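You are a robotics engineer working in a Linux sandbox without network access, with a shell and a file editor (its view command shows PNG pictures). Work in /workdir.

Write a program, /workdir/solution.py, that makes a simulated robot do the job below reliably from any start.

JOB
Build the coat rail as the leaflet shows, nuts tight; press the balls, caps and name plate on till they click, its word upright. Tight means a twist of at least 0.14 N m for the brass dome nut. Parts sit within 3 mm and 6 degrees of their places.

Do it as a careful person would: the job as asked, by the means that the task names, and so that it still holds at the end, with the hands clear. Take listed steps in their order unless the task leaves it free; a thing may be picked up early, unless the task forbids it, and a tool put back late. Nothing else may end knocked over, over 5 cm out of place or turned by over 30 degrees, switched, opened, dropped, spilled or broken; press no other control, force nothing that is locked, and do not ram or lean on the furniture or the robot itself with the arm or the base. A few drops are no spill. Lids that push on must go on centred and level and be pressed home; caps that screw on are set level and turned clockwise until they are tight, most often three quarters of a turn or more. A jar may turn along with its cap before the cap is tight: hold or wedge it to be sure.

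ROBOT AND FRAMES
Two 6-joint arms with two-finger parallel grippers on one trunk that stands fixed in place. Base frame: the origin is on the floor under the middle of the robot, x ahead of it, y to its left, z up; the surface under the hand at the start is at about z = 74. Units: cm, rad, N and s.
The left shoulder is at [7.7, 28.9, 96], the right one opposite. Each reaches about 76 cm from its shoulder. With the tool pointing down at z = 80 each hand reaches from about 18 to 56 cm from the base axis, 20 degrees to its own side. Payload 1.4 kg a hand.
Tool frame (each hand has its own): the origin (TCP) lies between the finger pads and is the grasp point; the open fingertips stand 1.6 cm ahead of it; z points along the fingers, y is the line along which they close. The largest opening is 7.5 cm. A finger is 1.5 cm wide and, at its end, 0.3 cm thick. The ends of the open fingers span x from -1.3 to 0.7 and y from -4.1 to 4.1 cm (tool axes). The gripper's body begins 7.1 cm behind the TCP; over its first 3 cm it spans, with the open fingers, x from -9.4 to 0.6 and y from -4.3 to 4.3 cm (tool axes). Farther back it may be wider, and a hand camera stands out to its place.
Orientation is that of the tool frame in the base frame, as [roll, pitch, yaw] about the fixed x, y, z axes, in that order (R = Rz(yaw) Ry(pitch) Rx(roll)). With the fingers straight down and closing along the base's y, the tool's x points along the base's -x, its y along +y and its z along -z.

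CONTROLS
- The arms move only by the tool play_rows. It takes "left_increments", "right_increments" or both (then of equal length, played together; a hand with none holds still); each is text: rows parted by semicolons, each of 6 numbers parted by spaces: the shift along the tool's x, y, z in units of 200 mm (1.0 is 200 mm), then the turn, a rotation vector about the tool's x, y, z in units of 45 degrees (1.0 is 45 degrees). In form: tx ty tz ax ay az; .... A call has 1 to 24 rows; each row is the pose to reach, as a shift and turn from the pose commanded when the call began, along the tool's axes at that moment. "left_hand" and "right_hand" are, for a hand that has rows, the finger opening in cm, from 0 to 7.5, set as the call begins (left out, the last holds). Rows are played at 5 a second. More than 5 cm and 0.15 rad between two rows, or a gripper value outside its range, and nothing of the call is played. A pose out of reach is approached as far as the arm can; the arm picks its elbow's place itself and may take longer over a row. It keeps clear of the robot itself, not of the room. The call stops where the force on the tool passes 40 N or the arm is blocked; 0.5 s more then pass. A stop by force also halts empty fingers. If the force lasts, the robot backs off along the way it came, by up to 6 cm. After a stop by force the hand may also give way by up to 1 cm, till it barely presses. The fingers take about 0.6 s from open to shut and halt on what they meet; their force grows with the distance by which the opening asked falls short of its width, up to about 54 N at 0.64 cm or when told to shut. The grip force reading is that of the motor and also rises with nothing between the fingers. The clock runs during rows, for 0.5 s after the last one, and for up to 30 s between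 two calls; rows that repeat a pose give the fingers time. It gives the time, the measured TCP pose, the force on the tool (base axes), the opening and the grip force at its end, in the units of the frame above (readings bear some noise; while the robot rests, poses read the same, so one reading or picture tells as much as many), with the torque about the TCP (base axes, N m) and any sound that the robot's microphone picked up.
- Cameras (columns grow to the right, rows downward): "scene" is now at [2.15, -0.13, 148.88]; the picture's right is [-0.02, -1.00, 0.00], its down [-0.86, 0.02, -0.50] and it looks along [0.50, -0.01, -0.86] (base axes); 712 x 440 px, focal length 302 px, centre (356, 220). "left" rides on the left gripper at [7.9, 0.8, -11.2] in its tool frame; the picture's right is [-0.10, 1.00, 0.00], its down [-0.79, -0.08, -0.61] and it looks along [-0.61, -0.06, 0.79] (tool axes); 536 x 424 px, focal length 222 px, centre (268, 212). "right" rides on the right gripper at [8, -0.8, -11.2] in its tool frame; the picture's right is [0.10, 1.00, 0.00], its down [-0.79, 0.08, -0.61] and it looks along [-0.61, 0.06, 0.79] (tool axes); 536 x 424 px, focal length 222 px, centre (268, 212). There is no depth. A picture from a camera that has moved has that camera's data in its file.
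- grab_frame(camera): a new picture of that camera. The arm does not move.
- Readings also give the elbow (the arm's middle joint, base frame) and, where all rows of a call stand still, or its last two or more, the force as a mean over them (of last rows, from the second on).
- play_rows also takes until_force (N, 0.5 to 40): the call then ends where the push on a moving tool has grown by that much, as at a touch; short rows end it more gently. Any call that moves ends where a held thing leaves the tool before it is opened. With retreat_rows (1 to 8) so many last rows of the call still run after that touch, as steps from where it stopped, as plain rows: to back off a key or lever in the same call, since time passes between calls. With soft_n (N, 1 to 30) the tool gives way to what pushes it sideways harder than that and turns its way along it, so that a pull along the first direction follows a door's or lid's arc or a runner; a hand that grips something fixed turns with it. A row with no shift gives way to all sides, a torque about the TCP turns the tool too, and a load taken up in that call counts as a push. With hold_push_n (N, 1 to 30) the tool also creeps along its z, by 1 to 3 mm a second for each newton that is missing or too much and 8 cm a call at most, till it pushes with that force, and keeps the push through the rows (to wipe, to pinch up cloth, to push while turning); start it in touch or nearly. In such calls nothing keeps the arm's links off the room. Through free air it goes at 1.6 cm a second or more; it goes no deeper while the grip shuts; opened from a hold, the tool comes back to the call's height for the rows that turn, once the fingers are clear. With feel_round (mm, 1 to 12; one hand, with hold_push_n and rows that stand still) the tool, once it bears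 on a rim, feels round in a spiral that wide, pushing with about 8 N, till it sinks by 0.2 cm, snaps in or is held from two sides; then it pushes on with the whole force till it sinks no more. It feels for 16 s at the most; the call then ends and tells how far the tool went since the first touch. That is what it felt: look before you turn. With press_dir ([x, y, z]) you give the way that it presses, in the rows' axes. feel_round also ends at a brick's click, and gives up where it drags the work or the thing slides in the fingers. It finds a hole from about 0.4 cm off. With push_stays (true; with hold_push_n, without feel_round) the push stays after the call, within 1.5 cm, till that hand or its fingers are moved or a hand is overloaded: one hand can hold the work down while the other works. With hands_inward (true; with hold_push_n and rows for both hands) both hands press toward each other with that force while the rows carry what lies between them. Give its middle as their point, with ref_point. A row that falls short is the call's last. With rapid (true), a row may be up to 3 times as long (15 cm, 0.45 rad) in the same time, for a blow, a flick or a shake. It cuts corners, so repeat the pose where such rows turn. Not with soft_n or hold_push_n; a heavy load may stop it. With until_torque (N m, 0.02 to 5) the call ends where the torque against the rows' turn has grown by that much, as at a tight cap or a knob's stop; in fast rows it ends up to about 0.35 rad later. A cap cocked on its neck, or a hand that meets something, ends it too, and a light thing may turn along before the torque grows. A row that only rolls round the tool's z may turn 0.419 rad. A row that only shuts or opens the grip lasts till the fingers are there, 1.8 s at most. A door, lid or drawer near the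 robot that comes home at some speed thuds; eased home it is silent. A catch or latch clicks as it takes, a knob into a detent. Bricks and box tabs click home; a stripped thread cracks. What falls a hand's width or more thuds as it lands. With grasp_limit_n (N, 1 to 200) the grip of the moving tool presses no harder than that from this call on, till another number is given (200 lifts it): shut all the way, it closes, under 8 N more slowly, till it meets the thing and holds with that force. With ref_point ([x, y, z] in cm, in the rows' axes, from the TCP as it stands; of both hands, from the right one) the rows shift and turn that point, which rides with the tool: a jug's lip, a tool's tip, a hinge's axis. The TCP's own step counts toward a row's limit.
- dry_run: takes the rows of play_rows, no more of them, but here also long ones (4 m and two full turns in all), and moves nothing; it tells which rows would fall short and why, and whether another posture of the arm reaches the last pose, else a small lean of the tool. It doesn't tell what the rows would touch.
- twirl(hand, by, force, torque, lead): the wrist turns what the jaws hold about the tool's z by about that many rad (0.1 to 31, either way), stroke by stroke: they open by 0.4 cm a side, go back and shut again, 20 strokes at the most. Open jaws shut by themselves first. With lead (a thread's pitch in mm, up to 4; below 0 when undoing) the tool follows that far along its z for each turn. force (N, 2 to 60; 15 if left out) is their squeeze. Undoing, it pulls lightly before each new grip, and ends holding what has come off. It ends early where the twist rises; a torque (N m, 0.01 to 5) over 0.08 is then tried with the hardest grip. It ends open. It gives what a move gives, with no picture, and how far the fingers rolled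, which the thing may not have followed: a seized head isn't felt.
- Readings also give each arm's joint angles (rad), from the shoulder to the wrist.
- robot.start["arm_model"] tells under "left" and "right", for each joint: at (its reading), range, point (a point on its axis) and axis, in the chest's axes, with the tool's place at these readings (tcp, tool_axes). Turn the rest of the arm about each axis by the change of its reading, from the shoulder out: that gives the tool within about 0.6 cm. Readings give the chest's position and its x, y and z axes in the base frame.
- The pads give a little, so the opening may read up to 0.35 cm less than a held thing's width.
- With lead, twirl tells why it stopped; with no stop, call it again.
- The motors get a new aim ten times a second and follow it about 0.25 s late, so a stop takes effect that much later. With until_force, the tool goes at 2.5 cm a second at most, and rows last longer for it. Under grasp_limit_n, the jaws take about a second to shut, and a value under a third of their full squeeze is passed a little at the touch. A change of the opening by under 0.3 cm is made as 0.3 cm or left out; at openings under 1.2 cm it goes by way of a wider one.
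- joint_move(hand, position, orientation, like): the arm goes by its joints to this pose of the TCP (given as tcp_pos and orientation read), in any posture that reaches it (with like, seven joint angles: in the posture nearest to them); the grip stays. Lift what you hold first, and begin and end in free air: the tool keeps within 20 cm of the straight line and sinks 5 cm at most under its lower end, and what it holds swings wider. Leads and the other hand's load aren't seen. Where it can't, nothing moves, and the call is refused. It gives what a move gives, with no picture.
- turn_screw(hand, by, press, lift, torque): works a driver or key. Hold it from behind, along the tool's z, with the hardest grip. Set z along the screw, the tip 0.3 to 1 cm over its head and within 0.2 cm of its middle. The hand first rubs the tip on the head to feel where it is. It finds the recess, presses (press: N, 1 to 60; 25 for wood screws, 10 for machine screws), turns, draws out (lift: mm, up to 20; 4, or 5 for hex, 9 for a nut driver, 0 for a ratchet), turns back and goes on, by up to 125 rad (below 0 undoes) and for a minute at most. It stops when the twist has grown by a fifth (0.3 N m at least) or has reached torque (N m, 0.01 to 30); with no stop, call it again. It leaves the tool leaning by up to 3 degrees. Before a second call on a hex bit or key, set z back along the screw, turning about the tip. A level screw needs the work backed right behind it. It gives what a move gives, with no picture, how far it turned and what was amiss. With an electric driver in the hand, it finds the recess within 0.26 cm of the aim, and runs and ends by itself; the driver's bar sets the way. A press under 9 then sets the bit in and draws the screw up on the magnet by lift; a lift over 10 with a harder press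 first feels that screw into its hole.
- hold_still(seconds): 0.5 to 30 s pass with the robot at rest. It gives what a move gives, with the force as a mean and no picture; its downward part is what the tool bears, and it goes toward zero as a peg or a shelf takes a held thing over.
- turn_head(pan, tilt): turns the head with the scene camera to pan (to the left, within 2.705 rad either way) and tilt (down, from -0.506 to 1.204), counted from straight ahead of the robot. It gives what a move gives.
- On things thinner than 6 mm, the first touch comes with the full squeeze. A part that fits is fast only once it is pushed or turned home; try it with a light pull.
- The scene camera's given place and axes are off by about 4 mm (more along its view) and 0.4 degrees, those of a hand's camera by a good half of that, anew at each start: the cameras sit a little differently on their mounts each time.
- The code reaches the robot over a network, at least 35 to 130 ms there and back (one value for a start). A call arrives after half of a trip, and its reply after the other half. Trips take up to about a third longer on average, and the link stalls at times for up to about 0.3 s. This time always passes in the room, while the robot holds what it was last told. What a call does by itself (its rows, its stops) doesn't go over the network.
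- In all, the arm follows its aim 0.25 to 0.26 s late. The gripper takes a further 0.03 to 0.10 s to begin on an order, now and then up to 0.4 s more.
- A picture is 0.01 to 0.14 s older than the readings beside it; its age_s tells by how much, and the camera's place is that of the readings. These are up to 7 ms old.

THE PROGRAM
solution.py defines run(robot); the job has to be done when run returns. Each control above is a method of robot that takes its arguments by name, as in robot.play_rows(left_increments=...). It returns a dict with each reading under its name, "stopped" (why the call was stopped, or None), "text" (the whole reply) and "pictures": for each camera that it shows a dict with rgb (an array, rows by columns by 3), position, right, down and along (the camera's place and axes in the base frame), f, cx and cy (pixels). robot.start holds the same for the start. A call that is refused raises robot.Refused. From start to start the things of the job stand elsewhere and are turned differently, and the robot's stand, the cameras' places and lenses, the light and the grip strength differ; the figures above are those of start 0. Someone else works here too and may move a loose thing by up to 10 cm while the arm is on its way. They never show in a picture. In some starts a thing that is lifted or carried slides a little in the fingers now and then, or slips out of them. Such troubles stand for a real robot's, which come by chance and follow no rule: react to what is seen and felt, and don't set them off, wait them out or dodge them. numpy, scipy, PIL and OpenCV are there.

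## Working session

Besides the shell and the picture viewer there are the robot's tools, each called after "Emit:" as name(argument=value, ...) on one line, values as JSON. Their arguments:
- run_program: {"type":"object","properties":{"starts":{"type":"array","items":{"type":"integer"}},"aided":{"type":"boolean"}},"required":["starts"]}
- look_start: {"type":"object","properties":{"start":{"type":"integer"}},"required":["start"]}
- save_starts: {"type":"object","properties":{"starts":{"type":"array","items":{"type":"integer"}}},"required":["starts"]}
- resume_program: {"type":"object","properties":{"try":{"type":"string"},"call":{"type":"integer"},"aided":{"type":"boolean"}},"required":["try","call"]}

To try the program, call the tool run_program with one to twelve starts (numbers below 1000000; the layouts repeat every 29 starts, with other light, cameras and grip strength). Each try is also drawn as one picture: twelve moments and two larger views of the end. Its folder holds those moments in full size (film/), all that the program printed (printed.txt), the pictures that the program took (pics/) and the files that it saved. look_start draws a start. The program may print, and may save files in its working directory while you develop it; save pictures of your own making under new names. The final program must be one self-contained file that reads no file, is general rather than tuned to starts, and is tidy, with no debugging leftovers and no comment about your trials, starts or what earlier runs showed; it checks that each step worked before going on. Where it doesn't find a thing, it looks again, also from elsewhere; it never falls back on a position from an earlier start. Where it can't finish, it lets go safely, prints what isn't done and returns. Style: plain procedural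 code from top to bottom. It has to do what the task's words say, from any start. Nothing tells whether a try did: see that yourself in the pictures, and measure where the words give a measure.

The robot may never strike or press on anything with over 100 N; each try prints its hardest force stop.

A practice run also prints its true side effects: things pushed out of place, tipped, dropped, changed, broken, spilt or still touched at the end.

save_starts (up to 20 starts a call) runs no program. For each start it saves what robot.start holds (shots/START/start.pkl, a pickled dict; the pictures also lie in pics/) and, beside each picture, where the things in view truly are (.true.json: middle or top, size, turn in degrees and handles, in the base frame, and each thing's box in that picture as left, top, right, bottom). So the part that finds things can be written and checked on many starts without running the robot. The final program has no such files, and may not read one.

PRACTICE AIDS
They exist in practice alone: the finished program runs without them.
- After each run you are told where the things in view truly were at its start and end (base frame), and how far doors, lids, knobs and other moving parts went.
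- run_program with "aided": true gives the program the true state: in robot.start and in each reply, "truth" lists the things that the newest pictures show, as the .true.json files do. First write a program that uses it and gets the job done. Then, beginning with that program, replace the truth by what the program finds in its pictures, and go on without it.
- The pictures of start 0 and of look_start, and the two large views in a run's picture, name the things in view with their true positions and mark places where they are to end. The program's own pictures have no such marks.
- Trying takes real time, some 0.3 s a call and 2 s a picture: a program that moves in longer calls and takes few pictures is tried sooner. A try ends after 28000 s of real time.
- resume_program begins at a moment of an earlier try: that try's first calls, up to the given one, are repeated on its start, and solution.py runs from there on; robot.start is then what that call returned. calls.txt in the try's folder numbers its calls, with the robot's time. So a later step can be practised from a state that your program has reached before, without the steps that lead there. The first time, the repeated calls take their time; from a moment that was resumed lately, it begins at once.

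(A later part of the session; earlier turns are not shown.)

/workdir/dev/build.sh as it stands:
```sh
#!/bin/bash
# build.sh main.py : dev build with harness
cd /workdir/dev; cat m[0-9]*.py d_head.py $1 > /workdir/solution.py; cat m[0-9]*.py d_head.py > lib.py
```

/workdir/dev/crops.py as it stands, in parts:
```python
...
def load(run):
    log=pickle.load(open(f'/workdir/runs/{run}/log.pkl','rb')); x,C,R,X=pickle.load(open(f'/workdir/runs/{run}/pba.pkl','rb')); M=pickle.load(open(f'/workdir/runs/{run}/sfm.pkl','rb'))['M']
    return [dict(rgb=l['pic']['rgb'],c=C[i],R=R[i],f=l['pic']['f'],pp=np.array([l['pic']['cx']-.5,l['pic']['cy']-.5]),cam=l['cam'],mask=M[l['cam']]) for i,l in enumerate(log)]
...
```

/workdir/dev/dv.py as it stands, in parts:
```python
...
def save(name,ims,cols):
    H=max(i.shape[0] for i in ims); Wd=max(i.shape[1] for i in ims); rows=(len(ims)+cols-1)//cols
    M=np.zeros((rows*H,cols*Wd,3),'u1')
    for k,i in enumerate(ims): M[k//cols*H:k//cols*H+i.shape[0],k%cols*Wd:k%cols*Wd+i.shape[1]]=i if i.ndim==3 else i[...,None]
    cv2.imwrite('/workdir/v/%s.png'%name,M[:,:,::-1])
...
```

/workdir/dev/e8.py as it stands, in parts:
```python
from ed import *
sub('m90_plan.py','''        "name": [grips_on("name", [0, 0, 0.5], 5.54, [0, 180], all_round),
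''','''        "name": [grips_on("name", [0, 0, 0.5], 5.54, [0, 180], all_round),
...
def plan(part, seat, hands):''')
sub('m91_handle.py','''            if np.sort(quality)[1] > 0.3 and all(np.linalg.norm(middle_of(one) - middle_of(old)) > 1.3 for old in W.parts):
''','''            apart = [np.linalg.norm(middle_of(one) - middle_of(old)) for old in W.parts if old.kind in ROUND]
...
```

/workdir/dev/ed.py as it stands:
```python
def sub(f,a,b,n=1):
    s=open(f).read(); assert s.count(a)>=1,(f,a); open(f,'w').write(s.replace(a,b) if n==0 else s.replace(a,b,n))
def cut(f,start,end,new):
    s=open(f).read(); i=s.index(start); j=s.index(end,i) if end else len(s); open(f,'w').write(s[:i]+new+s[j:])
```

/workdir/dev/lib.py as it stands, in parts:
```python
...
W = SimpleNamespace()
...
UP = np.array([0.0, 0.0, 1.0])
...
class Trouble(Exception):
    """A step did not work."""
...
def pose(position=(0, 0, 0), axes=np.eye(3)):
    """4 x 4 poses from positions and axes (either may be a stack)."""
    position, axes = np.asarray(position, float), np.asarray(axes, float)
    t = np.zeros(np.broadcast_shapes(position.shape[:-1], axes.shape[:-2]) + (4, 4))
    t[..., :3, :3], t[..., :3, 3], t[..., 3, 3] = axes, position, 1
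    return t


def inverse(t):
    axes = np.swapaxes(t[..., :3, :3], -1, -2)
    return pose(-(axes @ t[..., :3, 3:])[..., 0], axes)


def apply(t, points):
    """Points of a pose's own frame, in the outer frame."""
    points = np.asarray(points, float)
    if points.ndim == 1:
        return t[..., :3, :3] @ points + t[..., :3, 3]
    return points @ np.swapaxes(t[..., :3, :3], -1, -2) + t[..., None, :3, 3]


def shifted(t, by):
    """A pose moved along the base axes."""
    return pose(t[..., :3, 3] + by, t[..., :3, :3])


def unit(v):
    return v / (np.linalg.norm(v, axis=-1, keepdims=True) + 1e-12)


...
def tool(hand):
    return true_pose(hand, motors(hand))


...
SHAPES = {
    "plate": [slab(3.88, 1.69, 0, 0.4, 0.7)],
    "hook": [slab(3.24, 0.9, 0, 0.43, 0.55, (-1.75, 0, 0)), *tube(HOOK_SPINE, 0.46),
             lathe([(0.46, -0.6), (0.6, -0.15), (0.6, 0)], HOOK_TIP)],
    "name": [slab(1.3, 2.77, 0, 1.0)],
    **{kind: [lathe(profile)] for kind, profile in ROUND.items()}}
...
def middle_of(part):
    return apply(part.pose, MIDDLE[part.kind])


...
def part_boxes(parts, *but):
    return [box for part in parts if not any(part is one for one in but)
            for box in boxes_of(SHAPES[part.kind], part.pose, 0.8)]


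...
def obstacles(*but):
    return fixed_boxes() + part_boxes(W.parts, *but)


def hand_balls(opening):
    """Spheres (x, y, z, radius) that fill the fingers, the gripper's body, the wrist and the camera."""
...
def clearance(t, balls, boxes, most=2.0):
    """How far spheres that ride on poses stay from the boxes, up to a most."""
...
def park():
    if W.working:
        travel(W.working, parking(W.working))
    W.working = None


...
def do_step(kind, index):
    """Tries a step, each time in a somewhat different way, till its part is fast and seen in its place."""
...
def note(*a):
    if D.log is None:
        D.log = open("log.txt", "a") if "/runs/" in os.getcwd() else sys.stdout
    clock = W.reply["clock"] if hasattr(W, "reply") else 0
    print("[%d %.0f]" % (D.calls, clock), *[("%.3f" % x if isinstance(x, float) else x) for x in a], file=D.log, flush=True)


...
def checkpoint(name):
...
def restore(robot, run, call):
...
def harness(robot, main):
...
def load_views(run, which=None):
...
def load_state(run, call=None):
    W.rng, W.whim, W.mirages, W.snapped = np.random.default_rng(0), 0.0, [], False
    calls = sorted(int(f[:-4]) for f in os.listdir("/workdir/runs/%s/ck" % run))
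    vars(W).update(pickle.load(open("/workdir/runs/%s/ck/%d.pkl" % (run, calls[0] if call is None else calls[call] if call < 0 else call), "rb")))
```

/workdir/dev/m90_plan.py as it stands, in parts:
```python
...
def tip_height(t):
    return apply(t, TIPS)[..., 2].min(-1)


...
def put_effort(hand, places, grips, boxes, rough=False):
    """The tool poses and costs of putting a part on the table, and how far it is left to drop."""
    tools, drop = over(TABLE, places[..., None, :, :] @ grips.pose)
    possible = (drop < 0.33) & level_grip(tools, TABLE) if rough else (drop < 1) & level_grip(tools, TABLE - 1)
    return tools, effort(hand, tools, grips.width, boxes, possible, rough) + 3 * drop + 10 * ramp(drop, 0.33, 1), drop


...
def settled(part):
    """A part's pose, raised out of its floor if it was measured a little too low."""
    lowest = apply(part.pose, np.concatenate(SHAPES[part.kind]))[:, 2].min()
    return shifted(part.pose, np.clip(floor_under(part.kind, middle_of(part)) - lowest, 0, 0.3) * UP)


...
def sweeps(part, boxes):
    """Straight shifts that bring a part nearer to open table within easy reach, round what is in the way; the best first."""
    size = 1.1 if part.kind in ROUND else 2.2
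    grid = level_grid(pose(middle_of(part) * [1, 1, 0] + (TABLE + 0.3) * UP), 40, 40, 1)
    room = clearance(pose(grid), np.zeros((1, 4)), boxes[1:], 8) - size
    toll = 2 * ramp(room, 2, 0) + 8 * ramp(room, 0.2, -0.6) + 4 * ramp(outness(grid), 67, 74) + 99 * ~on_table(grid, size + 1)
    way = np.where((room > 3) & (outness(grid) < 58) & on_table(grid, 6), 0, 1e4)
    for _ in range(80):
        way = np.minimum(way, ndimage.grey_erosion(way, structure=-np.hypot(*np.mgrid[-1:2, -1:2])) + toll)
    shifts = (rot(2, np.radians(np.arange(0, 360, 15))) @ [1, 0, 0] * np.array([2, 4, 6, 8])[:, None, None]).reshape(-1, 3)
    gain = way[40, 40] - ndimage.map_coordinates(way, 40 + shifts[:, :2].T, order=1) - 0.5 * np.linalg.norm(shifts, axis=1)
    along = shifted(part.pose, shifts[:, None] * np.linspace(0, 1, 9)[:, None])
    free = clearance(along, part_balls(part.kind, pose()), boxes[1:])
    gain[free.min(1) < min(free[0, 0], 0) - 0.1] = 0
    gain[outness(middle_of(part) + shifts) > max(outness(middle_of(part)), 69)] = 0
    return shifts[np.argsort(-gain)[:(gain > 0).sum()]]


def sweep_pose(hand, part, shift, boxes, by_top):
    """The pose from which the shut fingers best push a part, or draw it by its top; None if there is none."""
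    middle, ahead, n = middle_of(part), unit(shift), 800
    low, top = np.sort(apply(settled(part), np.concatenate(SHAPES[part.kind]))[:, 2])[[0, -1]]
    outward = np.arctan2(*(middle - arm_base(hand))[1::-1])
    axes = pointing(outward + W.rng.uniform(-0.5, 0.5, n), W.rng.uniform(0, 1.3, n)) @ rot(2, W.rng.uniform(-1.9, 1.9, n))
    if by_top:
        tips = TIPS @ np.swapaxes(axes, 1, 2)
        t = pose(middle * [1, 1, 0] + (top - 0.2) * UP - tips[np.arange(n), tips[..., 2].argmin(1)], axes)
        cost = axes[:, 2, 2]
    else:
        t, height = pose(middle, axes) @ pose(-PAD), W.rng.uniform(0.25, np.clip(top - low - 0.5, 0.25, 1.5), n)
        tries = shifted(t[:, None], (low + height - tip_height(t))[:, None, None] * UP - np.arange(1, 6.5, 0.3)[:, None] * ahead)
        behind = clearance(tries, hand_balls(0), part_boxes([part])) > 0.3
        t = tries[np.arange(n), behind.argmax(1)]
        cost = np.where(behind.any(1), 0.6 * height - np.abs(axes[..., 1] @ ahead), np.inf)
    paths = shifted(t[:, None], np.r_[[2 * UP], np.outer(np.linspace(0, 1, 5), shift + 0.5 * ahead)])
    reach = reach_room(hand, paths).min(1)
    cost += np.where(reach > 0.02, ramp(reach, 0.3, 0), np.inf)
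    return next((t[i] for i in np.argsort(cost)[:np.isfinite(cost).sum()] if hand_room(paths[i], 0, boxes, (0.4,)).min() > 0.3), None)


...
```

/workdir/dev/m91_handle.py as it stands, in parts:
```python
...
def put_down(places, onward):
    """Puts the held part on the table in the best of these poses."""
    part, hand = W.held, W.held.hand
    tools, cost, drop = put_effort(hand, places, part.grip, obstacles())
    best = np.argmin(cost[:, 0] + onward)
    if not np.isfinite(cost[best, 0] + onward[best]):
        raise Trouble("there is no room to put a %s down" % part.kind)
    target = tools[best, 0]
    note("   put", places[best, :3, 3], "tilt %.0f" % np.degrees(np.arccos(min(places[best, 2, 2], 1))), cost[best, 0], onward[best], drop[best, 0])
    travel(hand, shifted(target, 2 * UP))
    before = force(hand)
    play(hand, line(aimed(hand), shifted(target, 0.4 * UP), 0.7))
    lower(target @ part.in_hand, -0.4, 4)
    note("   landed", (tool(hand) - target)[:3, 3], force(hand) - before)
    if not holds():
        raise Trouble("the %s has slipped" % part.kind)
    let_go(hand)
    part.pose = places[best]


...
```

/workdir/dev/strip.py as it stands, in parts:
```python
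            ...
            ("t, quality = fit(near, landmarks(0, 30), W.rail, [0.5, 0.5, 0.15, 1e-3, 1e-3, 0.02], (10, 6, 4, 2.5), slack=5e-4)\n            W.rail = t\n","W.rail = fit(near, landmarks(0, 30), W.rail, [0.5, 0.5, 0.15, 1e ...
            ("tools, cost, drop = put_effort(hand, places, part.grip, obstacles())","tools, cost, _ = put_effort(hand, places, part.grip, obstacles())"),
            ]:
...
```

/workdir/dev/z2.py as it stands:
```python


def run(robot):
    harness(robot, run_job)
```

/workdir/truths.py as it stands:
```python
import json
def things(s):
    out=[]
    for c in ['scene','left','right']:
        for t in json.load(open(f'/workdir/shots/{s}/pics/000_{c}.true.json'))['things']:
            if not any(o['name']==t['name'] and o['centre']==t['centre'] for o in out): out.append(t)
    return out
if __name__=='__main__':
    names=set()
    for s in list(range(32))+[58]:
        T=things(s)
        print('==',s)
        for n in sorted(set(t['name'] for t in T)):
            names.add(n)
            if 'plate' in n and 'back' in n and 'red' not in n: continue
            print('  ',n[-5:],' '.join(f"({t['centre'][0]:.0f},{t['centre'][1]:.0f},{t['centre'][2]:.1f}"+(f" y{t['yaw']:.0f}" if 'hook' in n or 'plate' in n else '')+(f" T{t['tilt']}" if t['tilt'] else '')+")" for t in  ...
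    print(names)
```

```bash
cd /workdir/dev; export OMP_NUM_THREADS=1 OPENBLAS_NUM_THREADS=1
python - <<'E'
from ed import *
sub('m91_handle.py','''    """Puts the held part on the table in the best of these poses."""
    part, hand = W.held, W.held.hand
    tools, cost, drop = put_effort(hand, places, part.grip, obstacles())
    best = np.argmin(cost[:, 0] + onward)
    if not np.isfinite(cost[best, 0] + onward[best]):
        raise Trouble("there is no room to put a %s down" % part.kind)
    target = tools[best, 0]
    note("   put", places[best, :3, 3], "tilt %.0f" % np.degrees(np.arccos(min(places[best, 2, 2], 1))), cost[best, 0], onward[best], drop[best, 0])
''','''    """Puts the held part on the table in the best of these poses; if it hangs askew, the table may have to right it."""
    part, hand, grips = W.held, W.held.hand, W.held.grip.repeat(2)
    grips.pose[1] = inverse(part.taken)
    tools, cost, drop = put_effort(hand, places, grips, obstacles())
    cost += onward[:, None] + [0, 3]
    if not np.isfinite(cost.min()):
        raise Trouble("there is no room to put a %s down" % part.kind)
    best, grip = np.unravel_index(cost.argmin(), cost.shape)
    target = tools[best, grip]
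    note("   put", places[best, :3, 3], "tilt %.0f" % np.degrees(np.arccos(min(places[best, 2, 2], 1))), grip, cost[best, grip], onward[best], drop[best, grip])
''')
sub('strip.py','("tools, cost, drop = put_effort(hand, places, part.grip, obstacles())","tools, cost, _ = put_effort(hand, places, part.grip, obstacles())")','("tools, cost, drop = put_effort(hand, places, grips, obstacles())","tools, cost, _ = put_effort(hand, places, grips, obstacles())")')
sub('m90_plan.py','''    middle, ahead, n = middle_of(part), unit(shift), 800
    low, top = np.sort(apply(settled(part), np.concatenate(SHAPES[part.kind]))[:, 2])[[0, -1]]
''','''    points, ahead, n = apply(settled(part), np.concatenate(SHAPES[part.kind])), unit(shift), 800
    middle, low, top = points.mean(0), points[:, 2].min(), points[:, 2].max()
''')
sub('m90_plan.py','''        tries = shifted(t[:, None], (low + height - tip_height(t))[:, None, None] * UP - np.arange(1, 6.5, 0.3)[:, None] * ahead)
        behind = clearance(tries, hand_balls(0), part_boxes([part])) > 0.3
        t = tries[np.arange(n), behind.argmax(1)]
        cost = np.where(behind.any(1), 0.6 * height - np.abs(axes[..., 1] @ ahead), np.inf)
''','''        t = shifted(t, np.outer(low + height - tip_height(t), UP))
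        tries = shifted(t[:, None], np.outer(np.arange(-6.4, 2.5, 0.3), ahead))
        room = clearance(tries, hand_balls(0), part_boxes([part]), 0.5)
        t = tries[np.arange(n), (room < 0.3).argmax(1) - 1]
        cost = np.where((room[:, 0] > 0.3) & (room.min(1) < 0), 0.6 * height - np.abs(axes[..., 1] @ ahead), np.inf)
''')
sub('m90_plan.py','''    return shifts[np.argsort(-gain)[:(gain > 0).sum()]]''','''    gain *= 1 + W.whim * W.rng.random(len(gain))
    return shifts[np.argsort(-gain)[:(gain > 0).sum()]]''')
E
./build.sh z2.py; grep -n "SWEEP\|TROUBLE\|CHECKPOINT done" ../runs/038_start125/log.txt | cut -c1-170 | awk 'NR<=16 || NR>=60' | head -50; ls ../runs/038_start125/ck | sort -n | tr '\n' ' '
```

```text
37:[119 198] CHECKPOINT done plate 0 call 119 cpu 42 real 330
74:[173 277] CHECKPOINT done plate 1 call 173 cpu 55 real 438
114:[231 362] CHECKPOINT done plate 2 call 231 cpu 68 real 574
172:[315 480] CHECKPOINT done plate 3 call 315 cpu 82 real 776
205:[365 552] CHECKPOINT done hook 0 call 365 cpu 95 real 867
213:[380 588] TROUBLE the fingers missed a hook 
262:[463 724] CHECKPOINT done hook 1 call 463 cpu 120 real 1049
265:[473 759] SWEEP left hook [71.012 44.449 74.709] [-6.928 -4.     0.   ] 0 yaw -40 pitch 29 [0.503 0.607 0.615] 74.412
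270:[487 804] SWEEP left hook [70.128 43.861 74.686] [-6.928 -4.     0.   ] 0 yaw -39 pitch 40 [0.553 0.688 0.471] 74.352
275:[501 847] SWEEP left hook [70.11  43.897 74.688] [-6.928 -4.     0.   ] 0 yaw -40 pitch 37 [0.568 0.682 0.461] 74.411
280:[514 888] SWEEP left hook [70.064 43.918 74.677] [-6.928 -4.     0.   ] 0 yaw -32 pitch 47 [0.437 0.712 0.549] 74.297
285:[528 934] SWEEP left hook [69.989 43.962 74.792] [-6.928 -4.     0.   ] 0 yaw -58 pitch 27 [0.692 0.433 0.578] 74.365
290:[541 974] SWEEP left hook [70.12  43.881 74.704] [-6.928 -4.     0.   ] 0 yaw -31 pitch 35 [0.44  0.725 0.531] 74.549
295:[555 1016] SWEEP left hook [70.06  43.875 74.682] [-6.928 -4.     0.   ] 0 yaw -52 pitch 30 [0.647 0.509 0.568] 74.301
300:[569 1061] SWEEP left hook [70.089 43.808 74.671] [-6.928 -4.     0.   ] 0 yaw -33 pitch 34 [0.395 0.603 0.693] 74.277
305:[582 1106] SWEEP left hook [69.599 43.412 74.713] [-7.727 -2.071  0.   ] 0 yaw -61 pitch 11 [0.683 0.376 0.626] 74.411
573:[1237 2885] TROUBLE a hook cannot be gripped 
579:[1253 2925] SWEEP left hook [69.594 43.441 74.683] [-7.727 -2.071  0.   ] 0 yaw -41 pitch 32 [0.582 0.667 0.465] 74.421
584:[1266 2958] SWEEP left hook [69.584 43.406 74.7  ] [-7.727 -2.071  0.   ] 0 yaw -47 pitch 33 [0.636 0.602 0.483] 74.259
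589:[1279 2993] SWEEP left hook [69.515 43.431 74.765] [-7.727 -2.071  0.   ] 0 yaw -58 pitch 27 [0.692 0.439 0.573] 74.287
594:[1292 3030] SWEEP left hook [69.612 43.384 74.723] [-7.727 -2.071  0.   ] 0 yaw -63 pitch 11 [0.719 0.359 0.596] 74.417
599:[1305 3064] SWEEP left hook [69.448 43.605 74.707] [-7.727 -2.071  0.   ] 0 yaw -64 pitch 24 [0.761 0.372 0.532] 74.385
604:[1318 3103] SWEEP left hook [69.539 43.628 74.709] [-7.727 -2.071  0.   ] 0 yaw -41 pitch 45 [0.571 0.645 0.508] 74.352
609:[1331 3139] SWEEP left hook [69.566 43.42  74.707] [-7.727 -2.071  0.   ] 0 yaw -65 pitch 25 [0.742 0.345 0.575] 74.288
614:[1344 3172] SWEEP left hook [69.539 43.415 74.711] [-7.727 -2.071  0.   ] 0 yaw -37 pitch 36 [0.548 0.736 0.397] 74.297
619:[1357 3206] SWEEP left hook [69.592 43.425 74.696] [-7.727 -2.071  0.   ] 0 yaw -62 pitch 22 [0.715 0.38  0.587] 74.367
624:[1370 3238] SWEEP left hook [69.51  43.433 74.702] [-7.727 -2.071  0.   ] 0 yaw 83 pitch 28 [-0.846  0.097 -0.524] 74.355
629:[1385 3276] SWEEP left hook [69.507 43.583 74.679] [-7.727 -2.071  0.   ] 0 yaw -35 pitch 46 [0.486 0.7   0.524] 74.279
634:[1398 3312] SWEEP left hook [69.517 43.481 74.734] [-7.727 -2.071  0.   ] 0 yaw -66 pitch 18 [0.728 0.328 0.602] 74.325
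640:[1413 3348] TROUBLE a hook cannot be gripped 
646:[1430 3387] SWEEP left hook [69.637 43.408 74.673] [-7.727 -2.071  0.   ] 0 yaw -70 pitch 9 [0.745 0.272 0.609] 74.328
651:[1443 3420] SWEEP left hook [69.501 43.596 74.687] [-7.727 -2.071  0.   ] 0 yaw -65 pitch 26 [0.743 0.348 0.573] 74.254
656:[1456 3457] SWEEP left hook [69.564 43.411 74.7  ] [-7.727 -2.071  0.   ] 0 yaw -48 pitch 34 [0.66  0.592 0.463] 74.457
661:[1470 3496] SWEEP left hook [69.57  43.499 74.746] [-7.727 -2.071  0.   ] 0 yaw -50 pitch 32 [0.595 0.496 0.633] 74.276
666:[1483 3531] SWEEP left hook [69.566 43.448 74.73 ] [-7.727 -2.071  0.   ] 0 yaw 111 pitch 1 [-0.693 -0.265 -0.671] 74.305
671:[1497 3568] SWEEP left hook [69.5   43.579 74.755] [-7.727 -2.071  0.   ] 0 yaw -50 pitch 34 [0.543 0.459 0.703] 74.272
676:[1510 3604] SWEEP left hook [69.556 43.429 74.716] [-7.727 -2.071  0.   ] 0 yaw -39 pitch 41 [0.55  0.682 0.482] 74.293
681:[1523 3636] SWEEP left hook [69.608 43.445 74.673] [-7.727 -2.071  0.   ] 0 yaw -61 pitch 29 [0.721 0.398 0.568] 74.334
686:[1536 3671] SWEEP left hook [69.553 43.492 74.72 ] [-7.727 -2.071  0.   ] 0 yaw -67 pitch 27 [0.59  0.247 0.769] 74.283
712:[1580 3744] TROUBLE the hook has slipped 
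726:[1605 3797] TROUBLE the arm was stopped on its way 
740:[1630 3850] TROUBLE the arm was stopped on its way 
802:[1733 4012] CHECKPOINT done hook 3 call 1733 cpu 794 real 4338
891:[1899 4301] CHECKPOINT done nut 0 call 1899 cpu 797 real 5072
1100:[2312 4941] CHECKPOINT done nut 1 call 2312 cpu 801 real 6791
1117:[2334 4976] TROUBLE the nut has slipped 
1375:[2818 5700] CHECKPOINT done nut 2 call 2818 cpu 808 real 8469
1378:[2827 5720] SWEEP right nut [ 74.905 -31.634  74.586] [-4.    -6.928  0.   ] 0 yaw -57 pitch 33 [0.581 0.375 0.722] 74.554
1589:[3238 6336] CHECKPOINT done nut 3 call 3238 cpu 814 real 10083
1637:[3303 6414] CHECKPOINT done ball 0 call 3303 cpu 816 real 10202
67.pkl 98.pkl 119.pkl 150.pkl 173.pkl 206.pkl 231.pkl 273.pkl 315.pkl 346.pkl 365.pkl 443.pkl 463.pkl 699.pkl 717.pkl 1715.pkl 1733.pkl 1764.pkl 1899.pkl 1940.pkl 2312.pkl 2419.pkl 2444.pkl 2818.pkl 2863.pkl 3238.pkl 3279.pkl 3303.pkl 3342.pkl 3362.pkl 3394.pkl 3414.pkl 3478.pkl 3510.pkl 3564.pkl 3583.pkl 3614.pkl 3655.pkl 3710.pkl 3737.pkl 
```

```bash
cd /workdir/dev; sed -n 206,222p ../runs/038_start125/log.txt | cut -c1-200; sed -n 262,270p ../runs/038_start125/log.txt | cut -c1-200;  sed -n 690,745p ../runs/038_start125/log.txt | cut -c1-200; cat z1.py | head -40
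```

```text
[374 580] examine left hook [73.368 42.31  77.   ] -> [73.244 42.501 77.087] tilt 0 yaw 105 [0.575 0.436 0.368]
[374 580]       truth [73.5, 42.2, 77.3] err [-0.26  0.3  -0.21] yaw 16.000 tilt 0
[374 580]  hook [73.244 42.501 77.087]
[374 580] plan left staged 4.263 2.700 yaw 15 pitch 60 [1.2]
[376 584]    over [ 0.16  -0.26  -0.059] 0.534
[378 586]    down [0.034 0.046 0.055] [-6.2 -2.1  2.4]
[379 587]    shut 0.000 1.200
[380 588] TROUBLE the fingers missed a hook 
[388 602]    rail [ 0.082  0.082 -0.003] 0.002 [0.661 0.589 0.626] [ 1.636 -1.457 -1.387]
[388 602] check hook 1 [-0.001 -0.21   0.298] [-0.023  0.014 -0.027] [0.025 0.051 0.019]
[388 602]       truth [63.2, 24.5, 80.3] err [ 0.08 -7.94  0.07] yaw -90.000 tilt 0
[398 634] examine left hook [81.334 42.207 74.835] -> [79.68  41.628 76.882] tilt 0 yaw 102 [0.572 0.512 0.494]
[398 634]       truth [79.7, 41.4, 77.3] err [-0.02  0.23 -0.42] yaw 12.000 tilt 0
[398 634]  hook [79.68  41.628 76.882]
[398 634] plan left staged 5.572 2.700 yaw 12 pitch 70 [1.2]
[400 640]    over [ 0.115 -0.227  0.089] 0.395
[402 642]    down [0.056 0.028 0.077] [-5.8  0.7 -0.1]
[463 724] CHECKPOINT done hook 1 call 463 cpu 120 real 1049
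[473 759] examine left hook [71.01  44.322 74.835] -> [71.012 44.449 74.709] tilt 93 yaw -176 [0.46  0.405 0.392]
[473 759]       truth [71.2, 44.7, 74.8] err [-0.19 -0.25 -0.09] yaw -86.000 tilt 93
[473 759] SWEEP left hook [71.012 44.449 74.709] [-6.928 -4.     0.   ] 0 yaw -40 pitch 29 [0.503 0.607 0.615] 74.412
[476 765]    at [ 0.04  -0.061 -0.119] [ 0.8  0.4 -0.7]
[477 770]    to [-7.33  -4.256 -0.237] [ 3.2  0.4 -1.8]
[487 804] examine left hook [70.01  43.822 74.835] -> [70.128 43.861 74.686] tilt 95 yaw -172 [0.372 0.314 0.279]
[487 804]       truth [70.2, 44.1, 74.8] err [-0.07 -0.24 -0.11] yaw -82.000 tilt 93
[487 804] SWEEP left hook [70.128 43.861 74.686] [-6.928 -4.     0.   ] 0 yaw -39 pitch 40 [0.553 0.688 0.471] 74.352
[1551 3707]       truth [63.6, 42.1, 74.8] err [-0.13 -0.29 -0.1 ] yaw -78.000 tilt 93
[1551 3707]  hook [63.469 41.814 74.696]
[1551 3707] plan left staged 25.053 2.450 yaw -32 pitch 43 [0.95]
[1553 3711]    over [-0.036  0.314 -0.07 ] 0.429
[1555 3713]    down [0.042 0.002 0.014] [-1.6  0.1  1.3]
[1556 3714]    shut 0.870 0.950
[1558 3716]    held [-0.118 -0.041 -0.014] [-0.021 -0.028 -0.015] [0.566] 0.870
[1558 3716]    put [48.244 36.11  75.073] tilt 95 0.007 8.032 0.000
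[1561 3720]    lower 0.200 [-0.136 -0.118  0.124] [-1.1 -0.1  0. ]
[1562 3721]    lower 0.400 [-0.099 -0.03  -0.066] [0.3 0.4 0.3]
[1563 3722]    lower 0.600 [ 0.068  0.012 -0.088] [-2.7 -0.3  2.3]
[1564 3723]    lower 0.800 [ 0.286  0.055 -0.135] [-2.5 -0.8  4.3]
[1564 3723]    landed [ 0.311  0.045 -0.091] [-3.2 -0.9  5.7]
[1573 3735] examine left hook [49.    40.    74.835] -> [49.457 40.143 74.727] tilt 93 yaw -151 [0.453 0.506 0.339]
[1573 3735]       truth [49.4, 40.4, 74.8] err [ 0.06 -0.26 -0.07] yaw -61.000 tilt 93
[1573 3735]  hook [49.457 40.143 74.727]
[1573 3735] plan left staged 5.896 2.700 yaw 119 pitch -23 [1.2]
[1575 3740]    over [ 0.008  0.057 -0.023] 0.433
[1577 3742]    down [-0.014 -0.019  0.097] [-1.3 -0.7 -0.1]
[1578 3743]    shut 1.120 1.200
[1579 3743]    >> play_rows {} ['stopped in row 4 (left hand): the held thing left the tool; the commanded pose is now the measured one']
[1580 3744]    held [ 0.048 -0.08  -0.39 ] [-0.005 -0.02   0.007] [0.035] 0.000
[1580 3744] TROUBLE the hook has slipped 
[1588 3763]    rail [ 0.044  0.014 -0.157] -0.007 [0.476 0.592 0.439] [ 0.376  3.782 -1.335]
[1588 3763] check hook 3 [0.012 0.043 0.34 ] [ 0.019 -0.006 -0.018] [0.054 0.039 0.066]
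[1588 3763]       truth [63.2, 3.5, 80.3] err [-0.08 -7.89 -0.09] yaw -91.000 tilt 0
[1596 3782] examine left hook [48.671 40.306 74.835] -> [48.715 40.319 74.708] tilt 95 yaw -161 [0.286 0.312 0.414]
[1596 3782]       truth [48.8, 40.6, 74.8] err [-0.08 -0.28 -0.09] yaw -71.000 tilt 93
[1596 3782]  hook [48.715 40.319 74.708]
[1596 3782] plan left staged 5.634 2.700 yaw 109 pitch -35 [1.2]
[1599 3790]    over [-0.017  0.137 -0.031] 0.415
[1601 3792]    down [-0.     0.021 -0.02 ] [ 0.1 -0.8 -1. ]
[1602 3794]    shut 1.110 1.200
[1604 3795]    held [-0.171 -0.344 -0.062] [-0.007  0.055 -0.054] [0.612] 1.110
[1604 3795]    put [51.252 -6.7   74.   ] tilt 0 0.000 4.108 0.000
[1605 3795]    >> play_rows {} ['heard: thud', 'stopped in row 7 (left hand): the held thing left the tool; the commanded pose is now the measured one']
[1605 3797] TROUBLE the arm was stopped on its way 
[1613 3814]    rail [ 0.151 -0.032 -0.188] -0.012 [0.422 0.597 0.452] [-1.9    3.741  3.457]
[1613 3814] check hook 3 [ 0.133 -0.216  0.335] [-0.039  0.003 -0.006] [0.06  0.059 0.023]
[1613 3814]       truth [63.2, 3.5, 80.3] err [ 0.1  -8.05 -0.11] yaw -91.000 tilt 0
[1622 3836] examine left hook [46.02  42.477 74.835] -> [46.053 42.41  74.665] tilt 95 yaw 171 [0.33  0.309 0.4  ]
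[1622 3836]       truth [46.1, 42.2, 74.8] err [-0.05  0.21 -0.14] yaw -99.000 tilt 93
[1622 3836]  hook [46.053 42.41  74.665]
[1622 3836] plan left staged 9.914 2.700 yaw 81 pitch 45 [1.2]
[1624 3843]    over [ 0.032  0.146 -0.08 ] 0.411
[1626 3845]    down [-0.006 -0.007 -0.011] [-1.8 -0.4  3.5]
[1627 3846]    shut 1.110 1.200
[1629 3847]    held [ 0.033 -0.107  0.012] [-0.006 -0.032  0.017] [0.476] 1.110
[1629 3847]    put [58.6 48.  74. ] tilt 0 0.152 8.055 0.000
[1630 3847]    >> play_rows {} ['stopped in row 11 (left hand): the held thing left the tool; the commanded pose is now the measured one']
[1630 3850] TROUBLE the arm was stopped on its way 
[1638 3868]    rail [ 0.048  0.114 -0.067] -0.008 [0.593 0.419 0.528] [ 2.728  0.338 -0.091]
[1638 3868] check hook 3 [ 0.116 -0.02   0.317] [ 0.012 -0.01  -0.019] [0.045 0.059 0.053]
[1638 3868]       truth [63.2, 3.5, 80.3] err [ 0.   -7.84 -0.07] yaw -91.000 tilt 0
[1646 3888] examine left hook [43.13  47.032 74.835] -> [43.405 47.236 74.556] tilt 95 yaw 121 [0.286 0.354 0.38 ]
[1646 3888]       truth [43.2, 47.0, 74.8] err [ 0.21  0.24 -0.24] yaw -149.000 tilt 93

def main(robot):
    start = int(os.getcwd().split("start")[-1])
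    begin(robot)
    calibrate()
    checkpoint("calibrated")
    k = start % 4
    failed = []
    for kind, index in [("cap", start % 2), ("name", 0), ("plate", k), ("hook", k), ("nut", k), ("ball", k)]:
        try:
            do_step(kind, index)
        except Trouble as e:
            note("GAVE UP", kind, index, e); failed.append(kind)
            if kind in ("plate", "hook", "nut"): break
        checkpoint("done %s %d" % (kind, index))
    park()
    print("failed", failed)

def run(robot):
    harness(robot, main)
```

```bash
cd /workdir/dev; export OMP_NUM_THREADS=1; cat dv.py | head -50; sed -n 370,384p ../runs/038_start125/calls.txt | cut -c1-260; ls ../runs/038_start125/pics | awk -F_ '$1>=95 && $1<=112' | tr '\n' ' '
```

```text
from lib import *
def rect(v,T,ax,ay,rx,ry,sc=30,gam=.6,off=(0,0,0),grid=1):
    """picture redrawn on a plane of frame T; ax -> columns, ay -> rows (vectors in T)"""
    a,b=np.meshgrid(np.arange(rx[0],rx[1],1/sc),np.arange(ry[0],ry[1],1/sc))
    P=apply(T,(a[...,None]*np.array(ax,float)+b[...,None]*np.array(ay,float)+off).reshape(-1,3)).reshape(a.shape+(3,))
    im=(255*(sample(v.rgb,project(v,P),cv2.INTER_CUBIC)/255.)**gam).astype('u1').copy()
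    o=im.copy()
    if grid:
      for x in np.arange(np.ceil(rx[0]),rx[1],grid):
        c=int(round((x-rx[0])*sc)); cv2.line(o,(c,0),(c,im.shape[0]),(255,0,0) if x==0 else (0,255,255),1)
        cv2.putText(im,'%g'%x,(c+1,10),0,.33,(255,0,0),1)
      for y in np.arange(np.ceil(ry[0]),ry[1],grid):
        c=int(round((y-ry[0])*sc)); cv2.line(o,(0,c),(im.shape[1],c),(255,0,0) if y==0 else (0,255,255),1)
        cv2.putText(im,'%g'%y,(1,c-1),0,.33,(255,0,0),1)
    return cv2.addWeighted(im,.75,o,.25,0)
def save(name,ims,cols):
    H=max(i.shape[0] for i in ims); Wd=max(i.shape[1] for i in ims); rows=(len(ims)+cols-1)//cols
    M=np.zeros((rows*H,cols*Wd,3),'u1')
    for k,i in enumerate(ims): M[k//cols*H:k//cols*H+i.shape[0],k%cols*Wd:k%cols*Wd+i.shape[1]]=i if i.ndim==3 else i[...,None]
    cv2.imwrite('/workdir/v/%s.png'%name,M[:,:,::-1])
def sview(pic):
    v=SimpleNamespace(camera='scene',rgb=pic['rgb'],f=pic['f'],centre=np.array([pic['cx'],pic['cy']])-.5)
    v.given=v.pose=pose(pic['position'],Rotation.from_matrix(np.c_[pic['right'],pic['down'],pic['along']]).as_matrix()); return v
from importlib.machinery import SourceFileLoader
things=SourceFileLoader('t','/workdir/truths.py').load_module().things
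def old_views(run):
    out=[]
    for e in pickle.load(open('/workdir/runs/%s/log.pkl'%run,'rb')):
        v=sview(e['pic']); v.camera=e['cam']; v.tag=e.get('tag')
        if v.camera!='scene':
            W.reply=e['read']; v.q=motors(v.camera); v.gap=gap(v.camera); v.tool=true_pose(v.camera,v.q); v.pose=v.tool@mount(v.camera)
        out.append(v)
    return out
def crop(v,c,half=2.2,n=200,gam=.8,grid=0):
    d=unit(np.array(c)-v.pose[:3,3]); r=unit(np.cross(d,UP)); dn=np.cross(d,r)
    return rect(v,pose(c,np.c_[r,dn,d]),[1,0,0],[0,1,0],(-half,half),(-half,half),sc=n/2/half,gam=gam,grid=grid)
COL=dict(plate=(255,255,255),hook=(255,0,255),nut=(255,0,0),ball=(0,0,255),cap=(0,255,0),name=(255,128,0))
def draw(v,parts,sc=3,box=None,fix=True):
    im=cv2.resize(v.rgb,None,fx=sc,fy=sc,interpolation=cv2.INTER_CUBIC); allp=[]
    L=[(SHAPES[p.kind],p.pose,COL[p.kind],'%.2f'%getattr(p,'score',0)) for p in parts]
    if fix: L+=[([slab(*JIG,-2.4,-1.8)],W.rail,(0,255,255),''),([slab(*RACK,-.6,0)],W.rack,(0,255,255),''),([slab(*BOARD,-.9,0)],W.board,(0,255,255),''),([SHEET],W.leaflet,(0,255,255),'')]
    for sh,t,c,txt in L:
        px=contour(v,sh,t,1)[1]
        for p in px: cv2.circle(im,tuple(np.round((p+.5)*sc-.5).astype(int)),0,c,1)
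        if len(px):
            cv2.putText(im,txt,tuple((px.max(0)*sc).astype(int)),0,.35,c,1); allp.append(px)
    allp=np.concatenate(allp); lo=np.maximum(allp.min(0)-12,0)*sc; hi=(allp.max(0)+12)*sc
    return im[int(lo[1]):int(hi[1]),int(lo[0]):int(hi[0])]
def load21(s):
    run='021_start%s'%s; load_state(run,999); V=load_views(run)
370 572.9 s grab_frame
371 578.0 s play_rows
372 578.1 s grab_frame
373 579.7 s play_rows
374 579.8 s grab_frame
375 583.6 s play_rows
376 583.7 s grab_frame
377 585.0 s play_rows
378 585.8 s play_rows
379 587.0 s play_rows
380 588.0 s play_rows
381 589.4 s play_rows
382 592.0 s play_rows
383 592.1 s grab_frame
384 595.8 s play_rows
095_left.json 095_left.png 098_left.json 098_left.png 100_left.json 100_left.png 102_left.json 102_left.png 108_left.json 108_left.png 112_left.json 112_left.png 
```

```bash
cd /workdir/dev; export OMP_NUM_THREADS=1; cat > t83.py <<'E'
from dv import *
run='038_start125'; load_state(run,365)
meta=pickle.load(open('/workdir/runs/%s/views.pkl'%run,'rb'))
A=load_views(run,range(60,130))
ims=[]
for v in A:
    c=int(os.path.basename(v.file).split('_')[0])
    if c in (376,400,383,385): 
        print(v.file,v.tag); ims.append(cv2.resize(v.rgb,None,fx=1.3,fy=1.3))
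save('a',ims,2)
E
python t83.py
```

```text
/workdir/runs/038_start125/pics/400_left.png check
```

View /workdir/v/a.png

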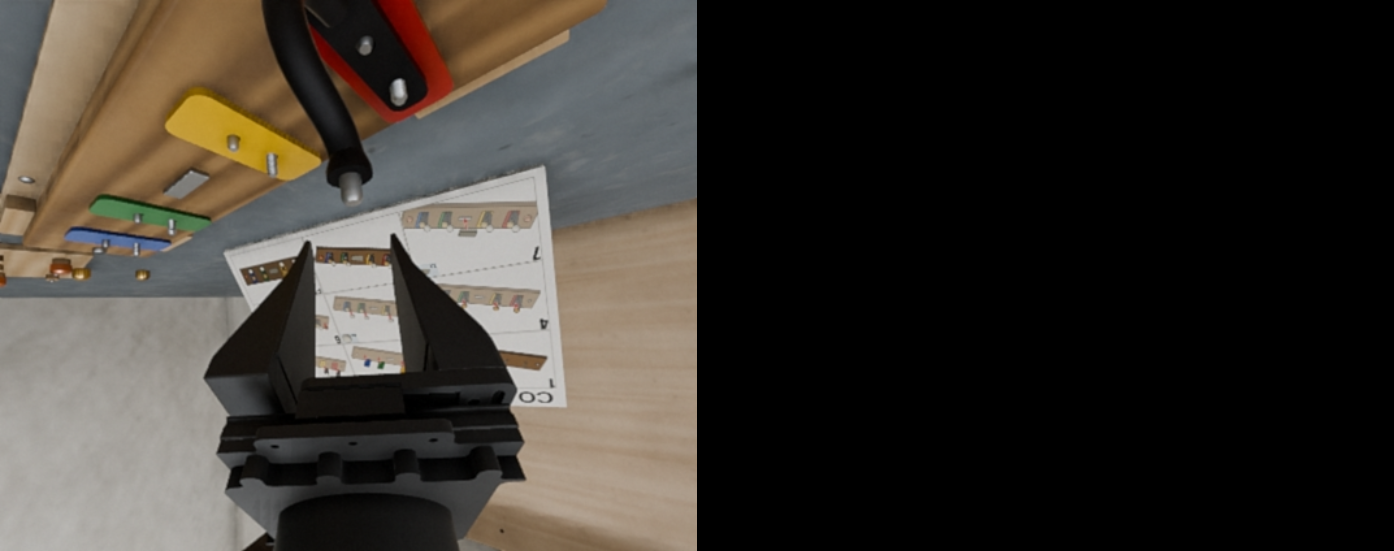

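```bash
cd /workdir/dev; export OMP_NUM_THREADS=1; cat > t83.py <<'E'
from dv import *
run='038_start125'; load_state(run,365)
meta=pickle.load(open('/workdir/runs/%s/views.pkl'%run,'rb'))
ov=[i for i,m in enumerate(meta) if m['tag']=='over' and m['camera']!='scene' and m['tool'][0,3]>66 and m['tool'][1,3]>35]
print(ov)
ims=[]
for v in load_views(run,ov[:2]):
    print(v.tool[:3,3],v.q); ims.append(cv2.resize(v.rgb[:330,100:440],None,fx=2,fy=2))
save('a',ims,2)
E
python t83.py
```

```text
[118, 126]
[72.302 40.463 82.931] [ 0.135  1.075  1.126 -0.118 -0.114 -0.096]
[78.604 39.636 82.443] [ 0.118  1.354  0.725 -0.175 -0.076 -0.06 ]
```

View /workdir/v/a.png

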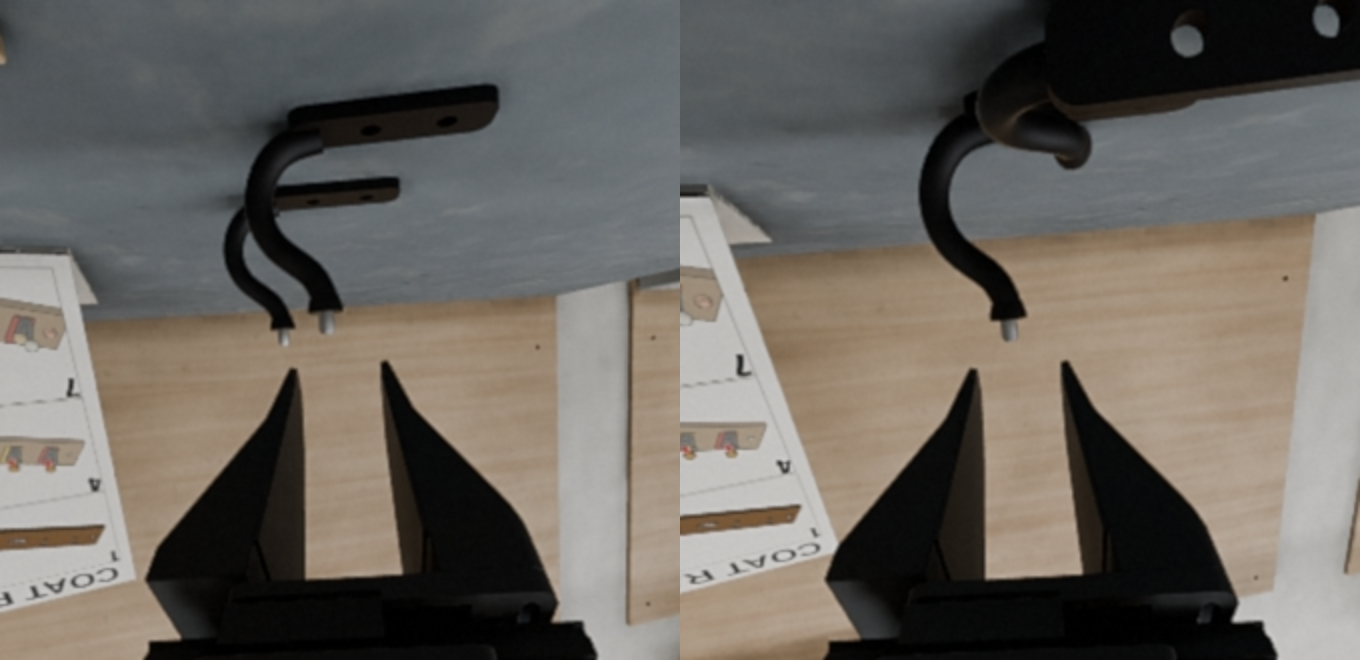

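```bash
cd /workdir/dev; export OMP_NUM_THREADS=1; grep -n "CHECKPOINT" ../runs/038_start117/log.txt | tail -4; cat > z3.py <<'E'


def main(robot):
    start = int(os.getcwd().split("start")[-1].split("_")[0])
    run, call, steps = {125: ("038_start125", 463, [("hook", 2), ("hook", 3)]), 117: ("038_start117", 1619, [("name", 0)])}[start]
    restore(robot, run, call)
    for kind, index in steps:
        do_step(kind, index)
        checkpoint("done %s %d" % (kind, index))
    park()

def run(robot):
    harness(robot, main)
E
./build.sh z3.py
```

```text
965:[1595 2515] CHECKPOINT hover cap 1 call 1595 cpu 185 real 4575
983:[1619 2546] CHECKPOINT done cap 1 call 1619 cpu 186 real 4648
1045:[1853 2950] CHECKPOINT hover name 0 call 1853 cpu 206 real 5062
1060:[1877 2977] CHECKPOINT done name 0 call 1877 cpu 206 real 5133
```

Emit:
resume_program(try="038_start125", call=463, aided=true)

```text
start 125: the program ran to its end; ended at 1069 s after 205 calls; force stops 0; side effects: none; picture: runs/039_start125/film.png
truly, at the start (base frame, cm): red back plate middle [48.0, 10.5, 75.7], turned -90.0 degrees; swan neck hook middle [57.6, 38.1, 77.3], turned -90.0 degrees; yellow back plate middle [48.0, 24.5, 75.7], turned -90.0 degrees; swan neck hook middle [79.7, 41.4, 77.3], turned 12.0 degrees; green back plate middle [48.0, 3.5, 75.7], turned -90.0 degrees; swan neck hook middle [73.5, 42.2, 77.3], turned 16.0 degrees; blue back plate middle [48.0, 17.5, 75.7], turned -90.0 degrees; swan neck hook middle [62.2, 49.4, 77.3], turned 71.0 degrees; brass dome nut middle [41.8, -15.6, 74.9], turned -138.0 degrees; white ball middle [43.5, -6.9, 75.0], turned -169.0 degrees; brass dome nut middle [66.2, -28.8, 75.7], turned -125.0 degrees; white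 ball middle [47.3, -3.8, 75.0], turned 89.0 degrees; brass dome nut middle [75.1, -31.7, 74.9], turned 73.0 degrees; white ball middle [52.8, -10.3, 75.0], turned -160.0 degrees; brass dome nut middle [40.7, 0.5, 74.9], turned -44.0 degrees; white ball middle [51.0, -26.1, 75.9], turned -138.0 degrees
truly, at the end (base frame, cm): red back plate middle [64.7, 24.5, 76.8], turned -90.0 degrees; swan neck hook middle [63.2, 24.5, 80.3], turned -90.0 degrees; yellow back plate middle [64.7, 16.5, 76.8], turned -90.0 degrees; swan neck hook middle [63.2, 16.5, 80.3], turned -90.0 degrees; green back plate middle [64.6, 3.5, 76.8], turned -90.0 degrees; swan neck hook middle [63.2, 3.5, 80.3], turned -90.0 degrees; blue back plate middle [64.6, -4.5, 76.8], turned -91.0 degrees; swan neck hook middle [63.2, -4.5, 80.3], turned -91.0 degrees; brass dome nut middle [41.8, -15.6, 74.9], turned -138.0 degrees; white ball middle [43.5, -6.9, 75.0], turned -169.0 degrees; brass dome nut middle [66.2, -28.8, 75.7], turned -125.0 degrees; white ball middle [47.3, -3.8, 75.0], turned 89.0 degrees; brass dome nut middle [75.1, -31.7, 74.9], turned 73.0 degrees; white ball middle [52.8, -10.3, 75.0], turned -160.0 degrees; brass dome nut middle [40.7, 0.5, 74.9], turned -44.0 degrees; white ball middle [51.0, -26.1, 75.9], turned -138.0 degrees
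```

```bash
cd /workdir/dev; grep -v "lower\|hover\|tap\|truth" ../runs/039_start125/log.txt | cut -c1-170 | head -70
```

```text
[473 753] examine left hook [71.01  44.322 74.835] -> [71.015 44.457 74.72 ] tilt 95 yaw -176 [0.347 0.362 0.271]
[473 753] SWEEP left hook [71.015 44.457 74.72 ] [-6.928 -4.     0.   ] 0 yaw -66 pitch 19 [0.531 0.242 0.812] 74.842
[476 758]    at [ 0.055  0.021 -0.014] [-2.  -0.8  1. ]
[477 763]    to [-7.297 -4.284 -0.195] [1.9 0.5 0. ]
[487 787] examine left hook [67.426 41.365 74.835] -> [67.422 41.473 74.773] tilt 95 yaw -159 [0.355 0.368 0.302]
[487 787] SWEEP left hook [67.422 41.473 74.773] [-6.  0.  0.] 0 yaw 44 pitch 40 [-0.586  0.61  -0.533] 74.556
[490 795]    at [-0.033  0.014 -0.101] [ 1.4 -0.5  0.1]
[491 799]    to [-6.159  0.051  0.237] [ 2.4 -0.4  0.3]
[500 821] examine left hook [63.071 41.62  74.835] -> [63.064 41.595 74.693] tilt 95 yaw -161 [0.323 0.263 0.17 ]
[500 821]  hook [63.064 41.595 74.693]
[500 821] plan left staged 23.579 2.450 yaw 57 pitch 37 [0.95]
[502 825]    over [0.081 0.021 0.033] 0.278
[504 827]    down [-0.023 -0.024  0.068] [-0.8  0.7  0.7]
[505 828]    shut 1.240 0.950
[507 830]    held [ 0.052  0.499 -0.183] [0.021 0.021 0.062] [0.506] 1.240
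[507 830]    put [47.244 43.11  75.073] tilt 95 0 6.850 6.850 0.000
[513 837]    landed [ 0.031  0.064 -0.076] [-2.6 -1.2  4.1]
[522 848] examine left hook [48.    47.    74.835] -> [48.162 47.219 74.572] tilt 95 yaw -150 [0.226 0.318 0.422]
[522 848]  hook [48.162 47.219 74.572]
[522 848] plan left staged 4.350 2.700 yaw 120 pitch -35 [1.2]
[525 856]    over [-0.134  0.032  0.015] 0.426
[527 859]    down [-0.    -0.056 -0.026] [-0.3 -0.4  0.9]
[528 860]    shut 1.110 1.200
[530 861]    held [-0.18  -0.301  0.064] [-0.01   0.056 -0.045] [0.618] 1.110
[530 861]    put [48.  67.6 74. ] tilt 0 0 2.926 2.926 0.000
[535 870]    landed [ 0.145  0.051 -0.046] [ 0.  -1.2  1.4]
[545 885] examine left hook [48. 65. 77.] -> [48.246 65.204 77.022] tilt 0 yaw 91 [0.597 0.604 0.483]
[545 885]  hook [48.246 65.204 77.022]
[545 885] plan left direct 0.336 3.300 yaw 91 pitch 50 [1.8]
[551 898]    rail [ 0.062  0.044 -0.09 ] 0.003 [0.561 0.624 0.648] [-2.721  2.895 -2.074]
[554 905]    over [ 0.136 -0.059  0.002] 0.587
[556 907]    down [ 0.017  0.026 -0.049] [-2.4 -0.8 -0.2]
[557 908]    shut 1.690 1.800
[559 910]    held [-0.006  0.008  0.011] [-0.004  0.006 -0.01 ] [0.688] 1.690
[564 919]    held [-0.06   0.01   0.126] [-0.004  0.041 -0.008] [0.69] 1.690
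[566 920]    held [-0.026  0.011  0.09 ] [-0.004  0.033 -0.009] [0.685] 1.690
[568 921]    held [-0.049  0.01   0.12 ] [-0.004  0.037 -0.009] [0.685] 1.690
[570 922]    held [-0.016  0.01   0.058] [-0.004  0.023 -0.008] [0.692] 1.690
[593 949]    rail [ 0.165  0.051 -0.168] -0.003 [0.51  0.423 0.518] [ 3.018 -1.954 -0.004]
[593 949] check hook 2 [-0.033 -0.028  0.005] [0.002 0.    0.003] [0.605 0.549 0.586]
[593 949] CHECKPOINT done hook 2 call 593 cpu 23 real 880
[602 974] examine left hook [61.988 49.474 77.   ] -> [62.135 49.432 76.934] tilt 0 yaw 161 [0.552 0.468 0.593]
[602 974]  hook [62.135 49.432 76.934]
[602 974] plan left staged 5.523 2.700 yaw 48 pitch 60 [1.2]
[604 980]    over [-0.049 -0.133 -0.016] 0.544
[606 982]    down [0.05  0.036 0.044] [-1.2 -0.6  0. ]
[607 983]    shut 1.120 1.200
[609 984]    held [-0.133 -0.079  0.063] [-0.009  0.024 -0.008] [0.675] 1.120
[609 984]    put [ 54.252 -15.7    74.   ] tilt 0 0 4.099 4.099 0.000
[615 995]    landed [ 0.234 -0.295  0.036] [ 1.2 -0.7  3.3]
[626 1017] examine right hook [ 52. -17.  77.] -> [ 52.153 -17.429  76.964] tilt 0 yaw 30 [0.382 0.489 0.601]
[626 1017]  hook [ 52.153 -17.429  76.964]
[626 1017] plan right direct 0.419 3.300 yaw 30 pitch 50 [1.8]
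[632 1027]    rail [ 0.06   0.029 -0.089] -0.010 [0.694 0.345 0.506] [ 4.246  0.632 -0.414]
[634 1030]    over [-0.044  0.106 -0.062] 0.538
[636 1032]    down [-0.023 -0.064  0.034] [ 0.2 -0.9  0.3]
[637 1034]    shut 1.690 1.800
[639 1035]    held [-0.005 -0.034  0.052] [-0.     0.012  0.004] [0.662] 1.690
[643 1040]    held [ 0.003 -0.039  0.058] [-0.     0.012  0.005] [0.694] 1.690
[645 1041]    held [ 0.006 -0.041  0.069] [-0.001  0.015  0.005] [0.685] 1.690
[647 1042]    held [ 0.015 -0.046  0.037] [-0.001  0.008  0.006] [0.689] 1.690
[649 1043]    held [ 0.009 -0.041  0.022] [-0.001  0.006  0.005] [0.676] 1.690
[667 1064]    rail [ 0.127  0.027 -0.151] -0.009 [0.532 0.371 0.424] [ 4.225 -2.134  1.722]
[667 1064] check hook 3 [-0.04  -0.004  0.026] [ 0.004 -0.008 -0.009] [0.569 0.476 0.485]
[667 1064] CHECKPOINT done hook 3 call 667 cpu 34 real 1003
[668 1069] END cpu 34 real 1007
```

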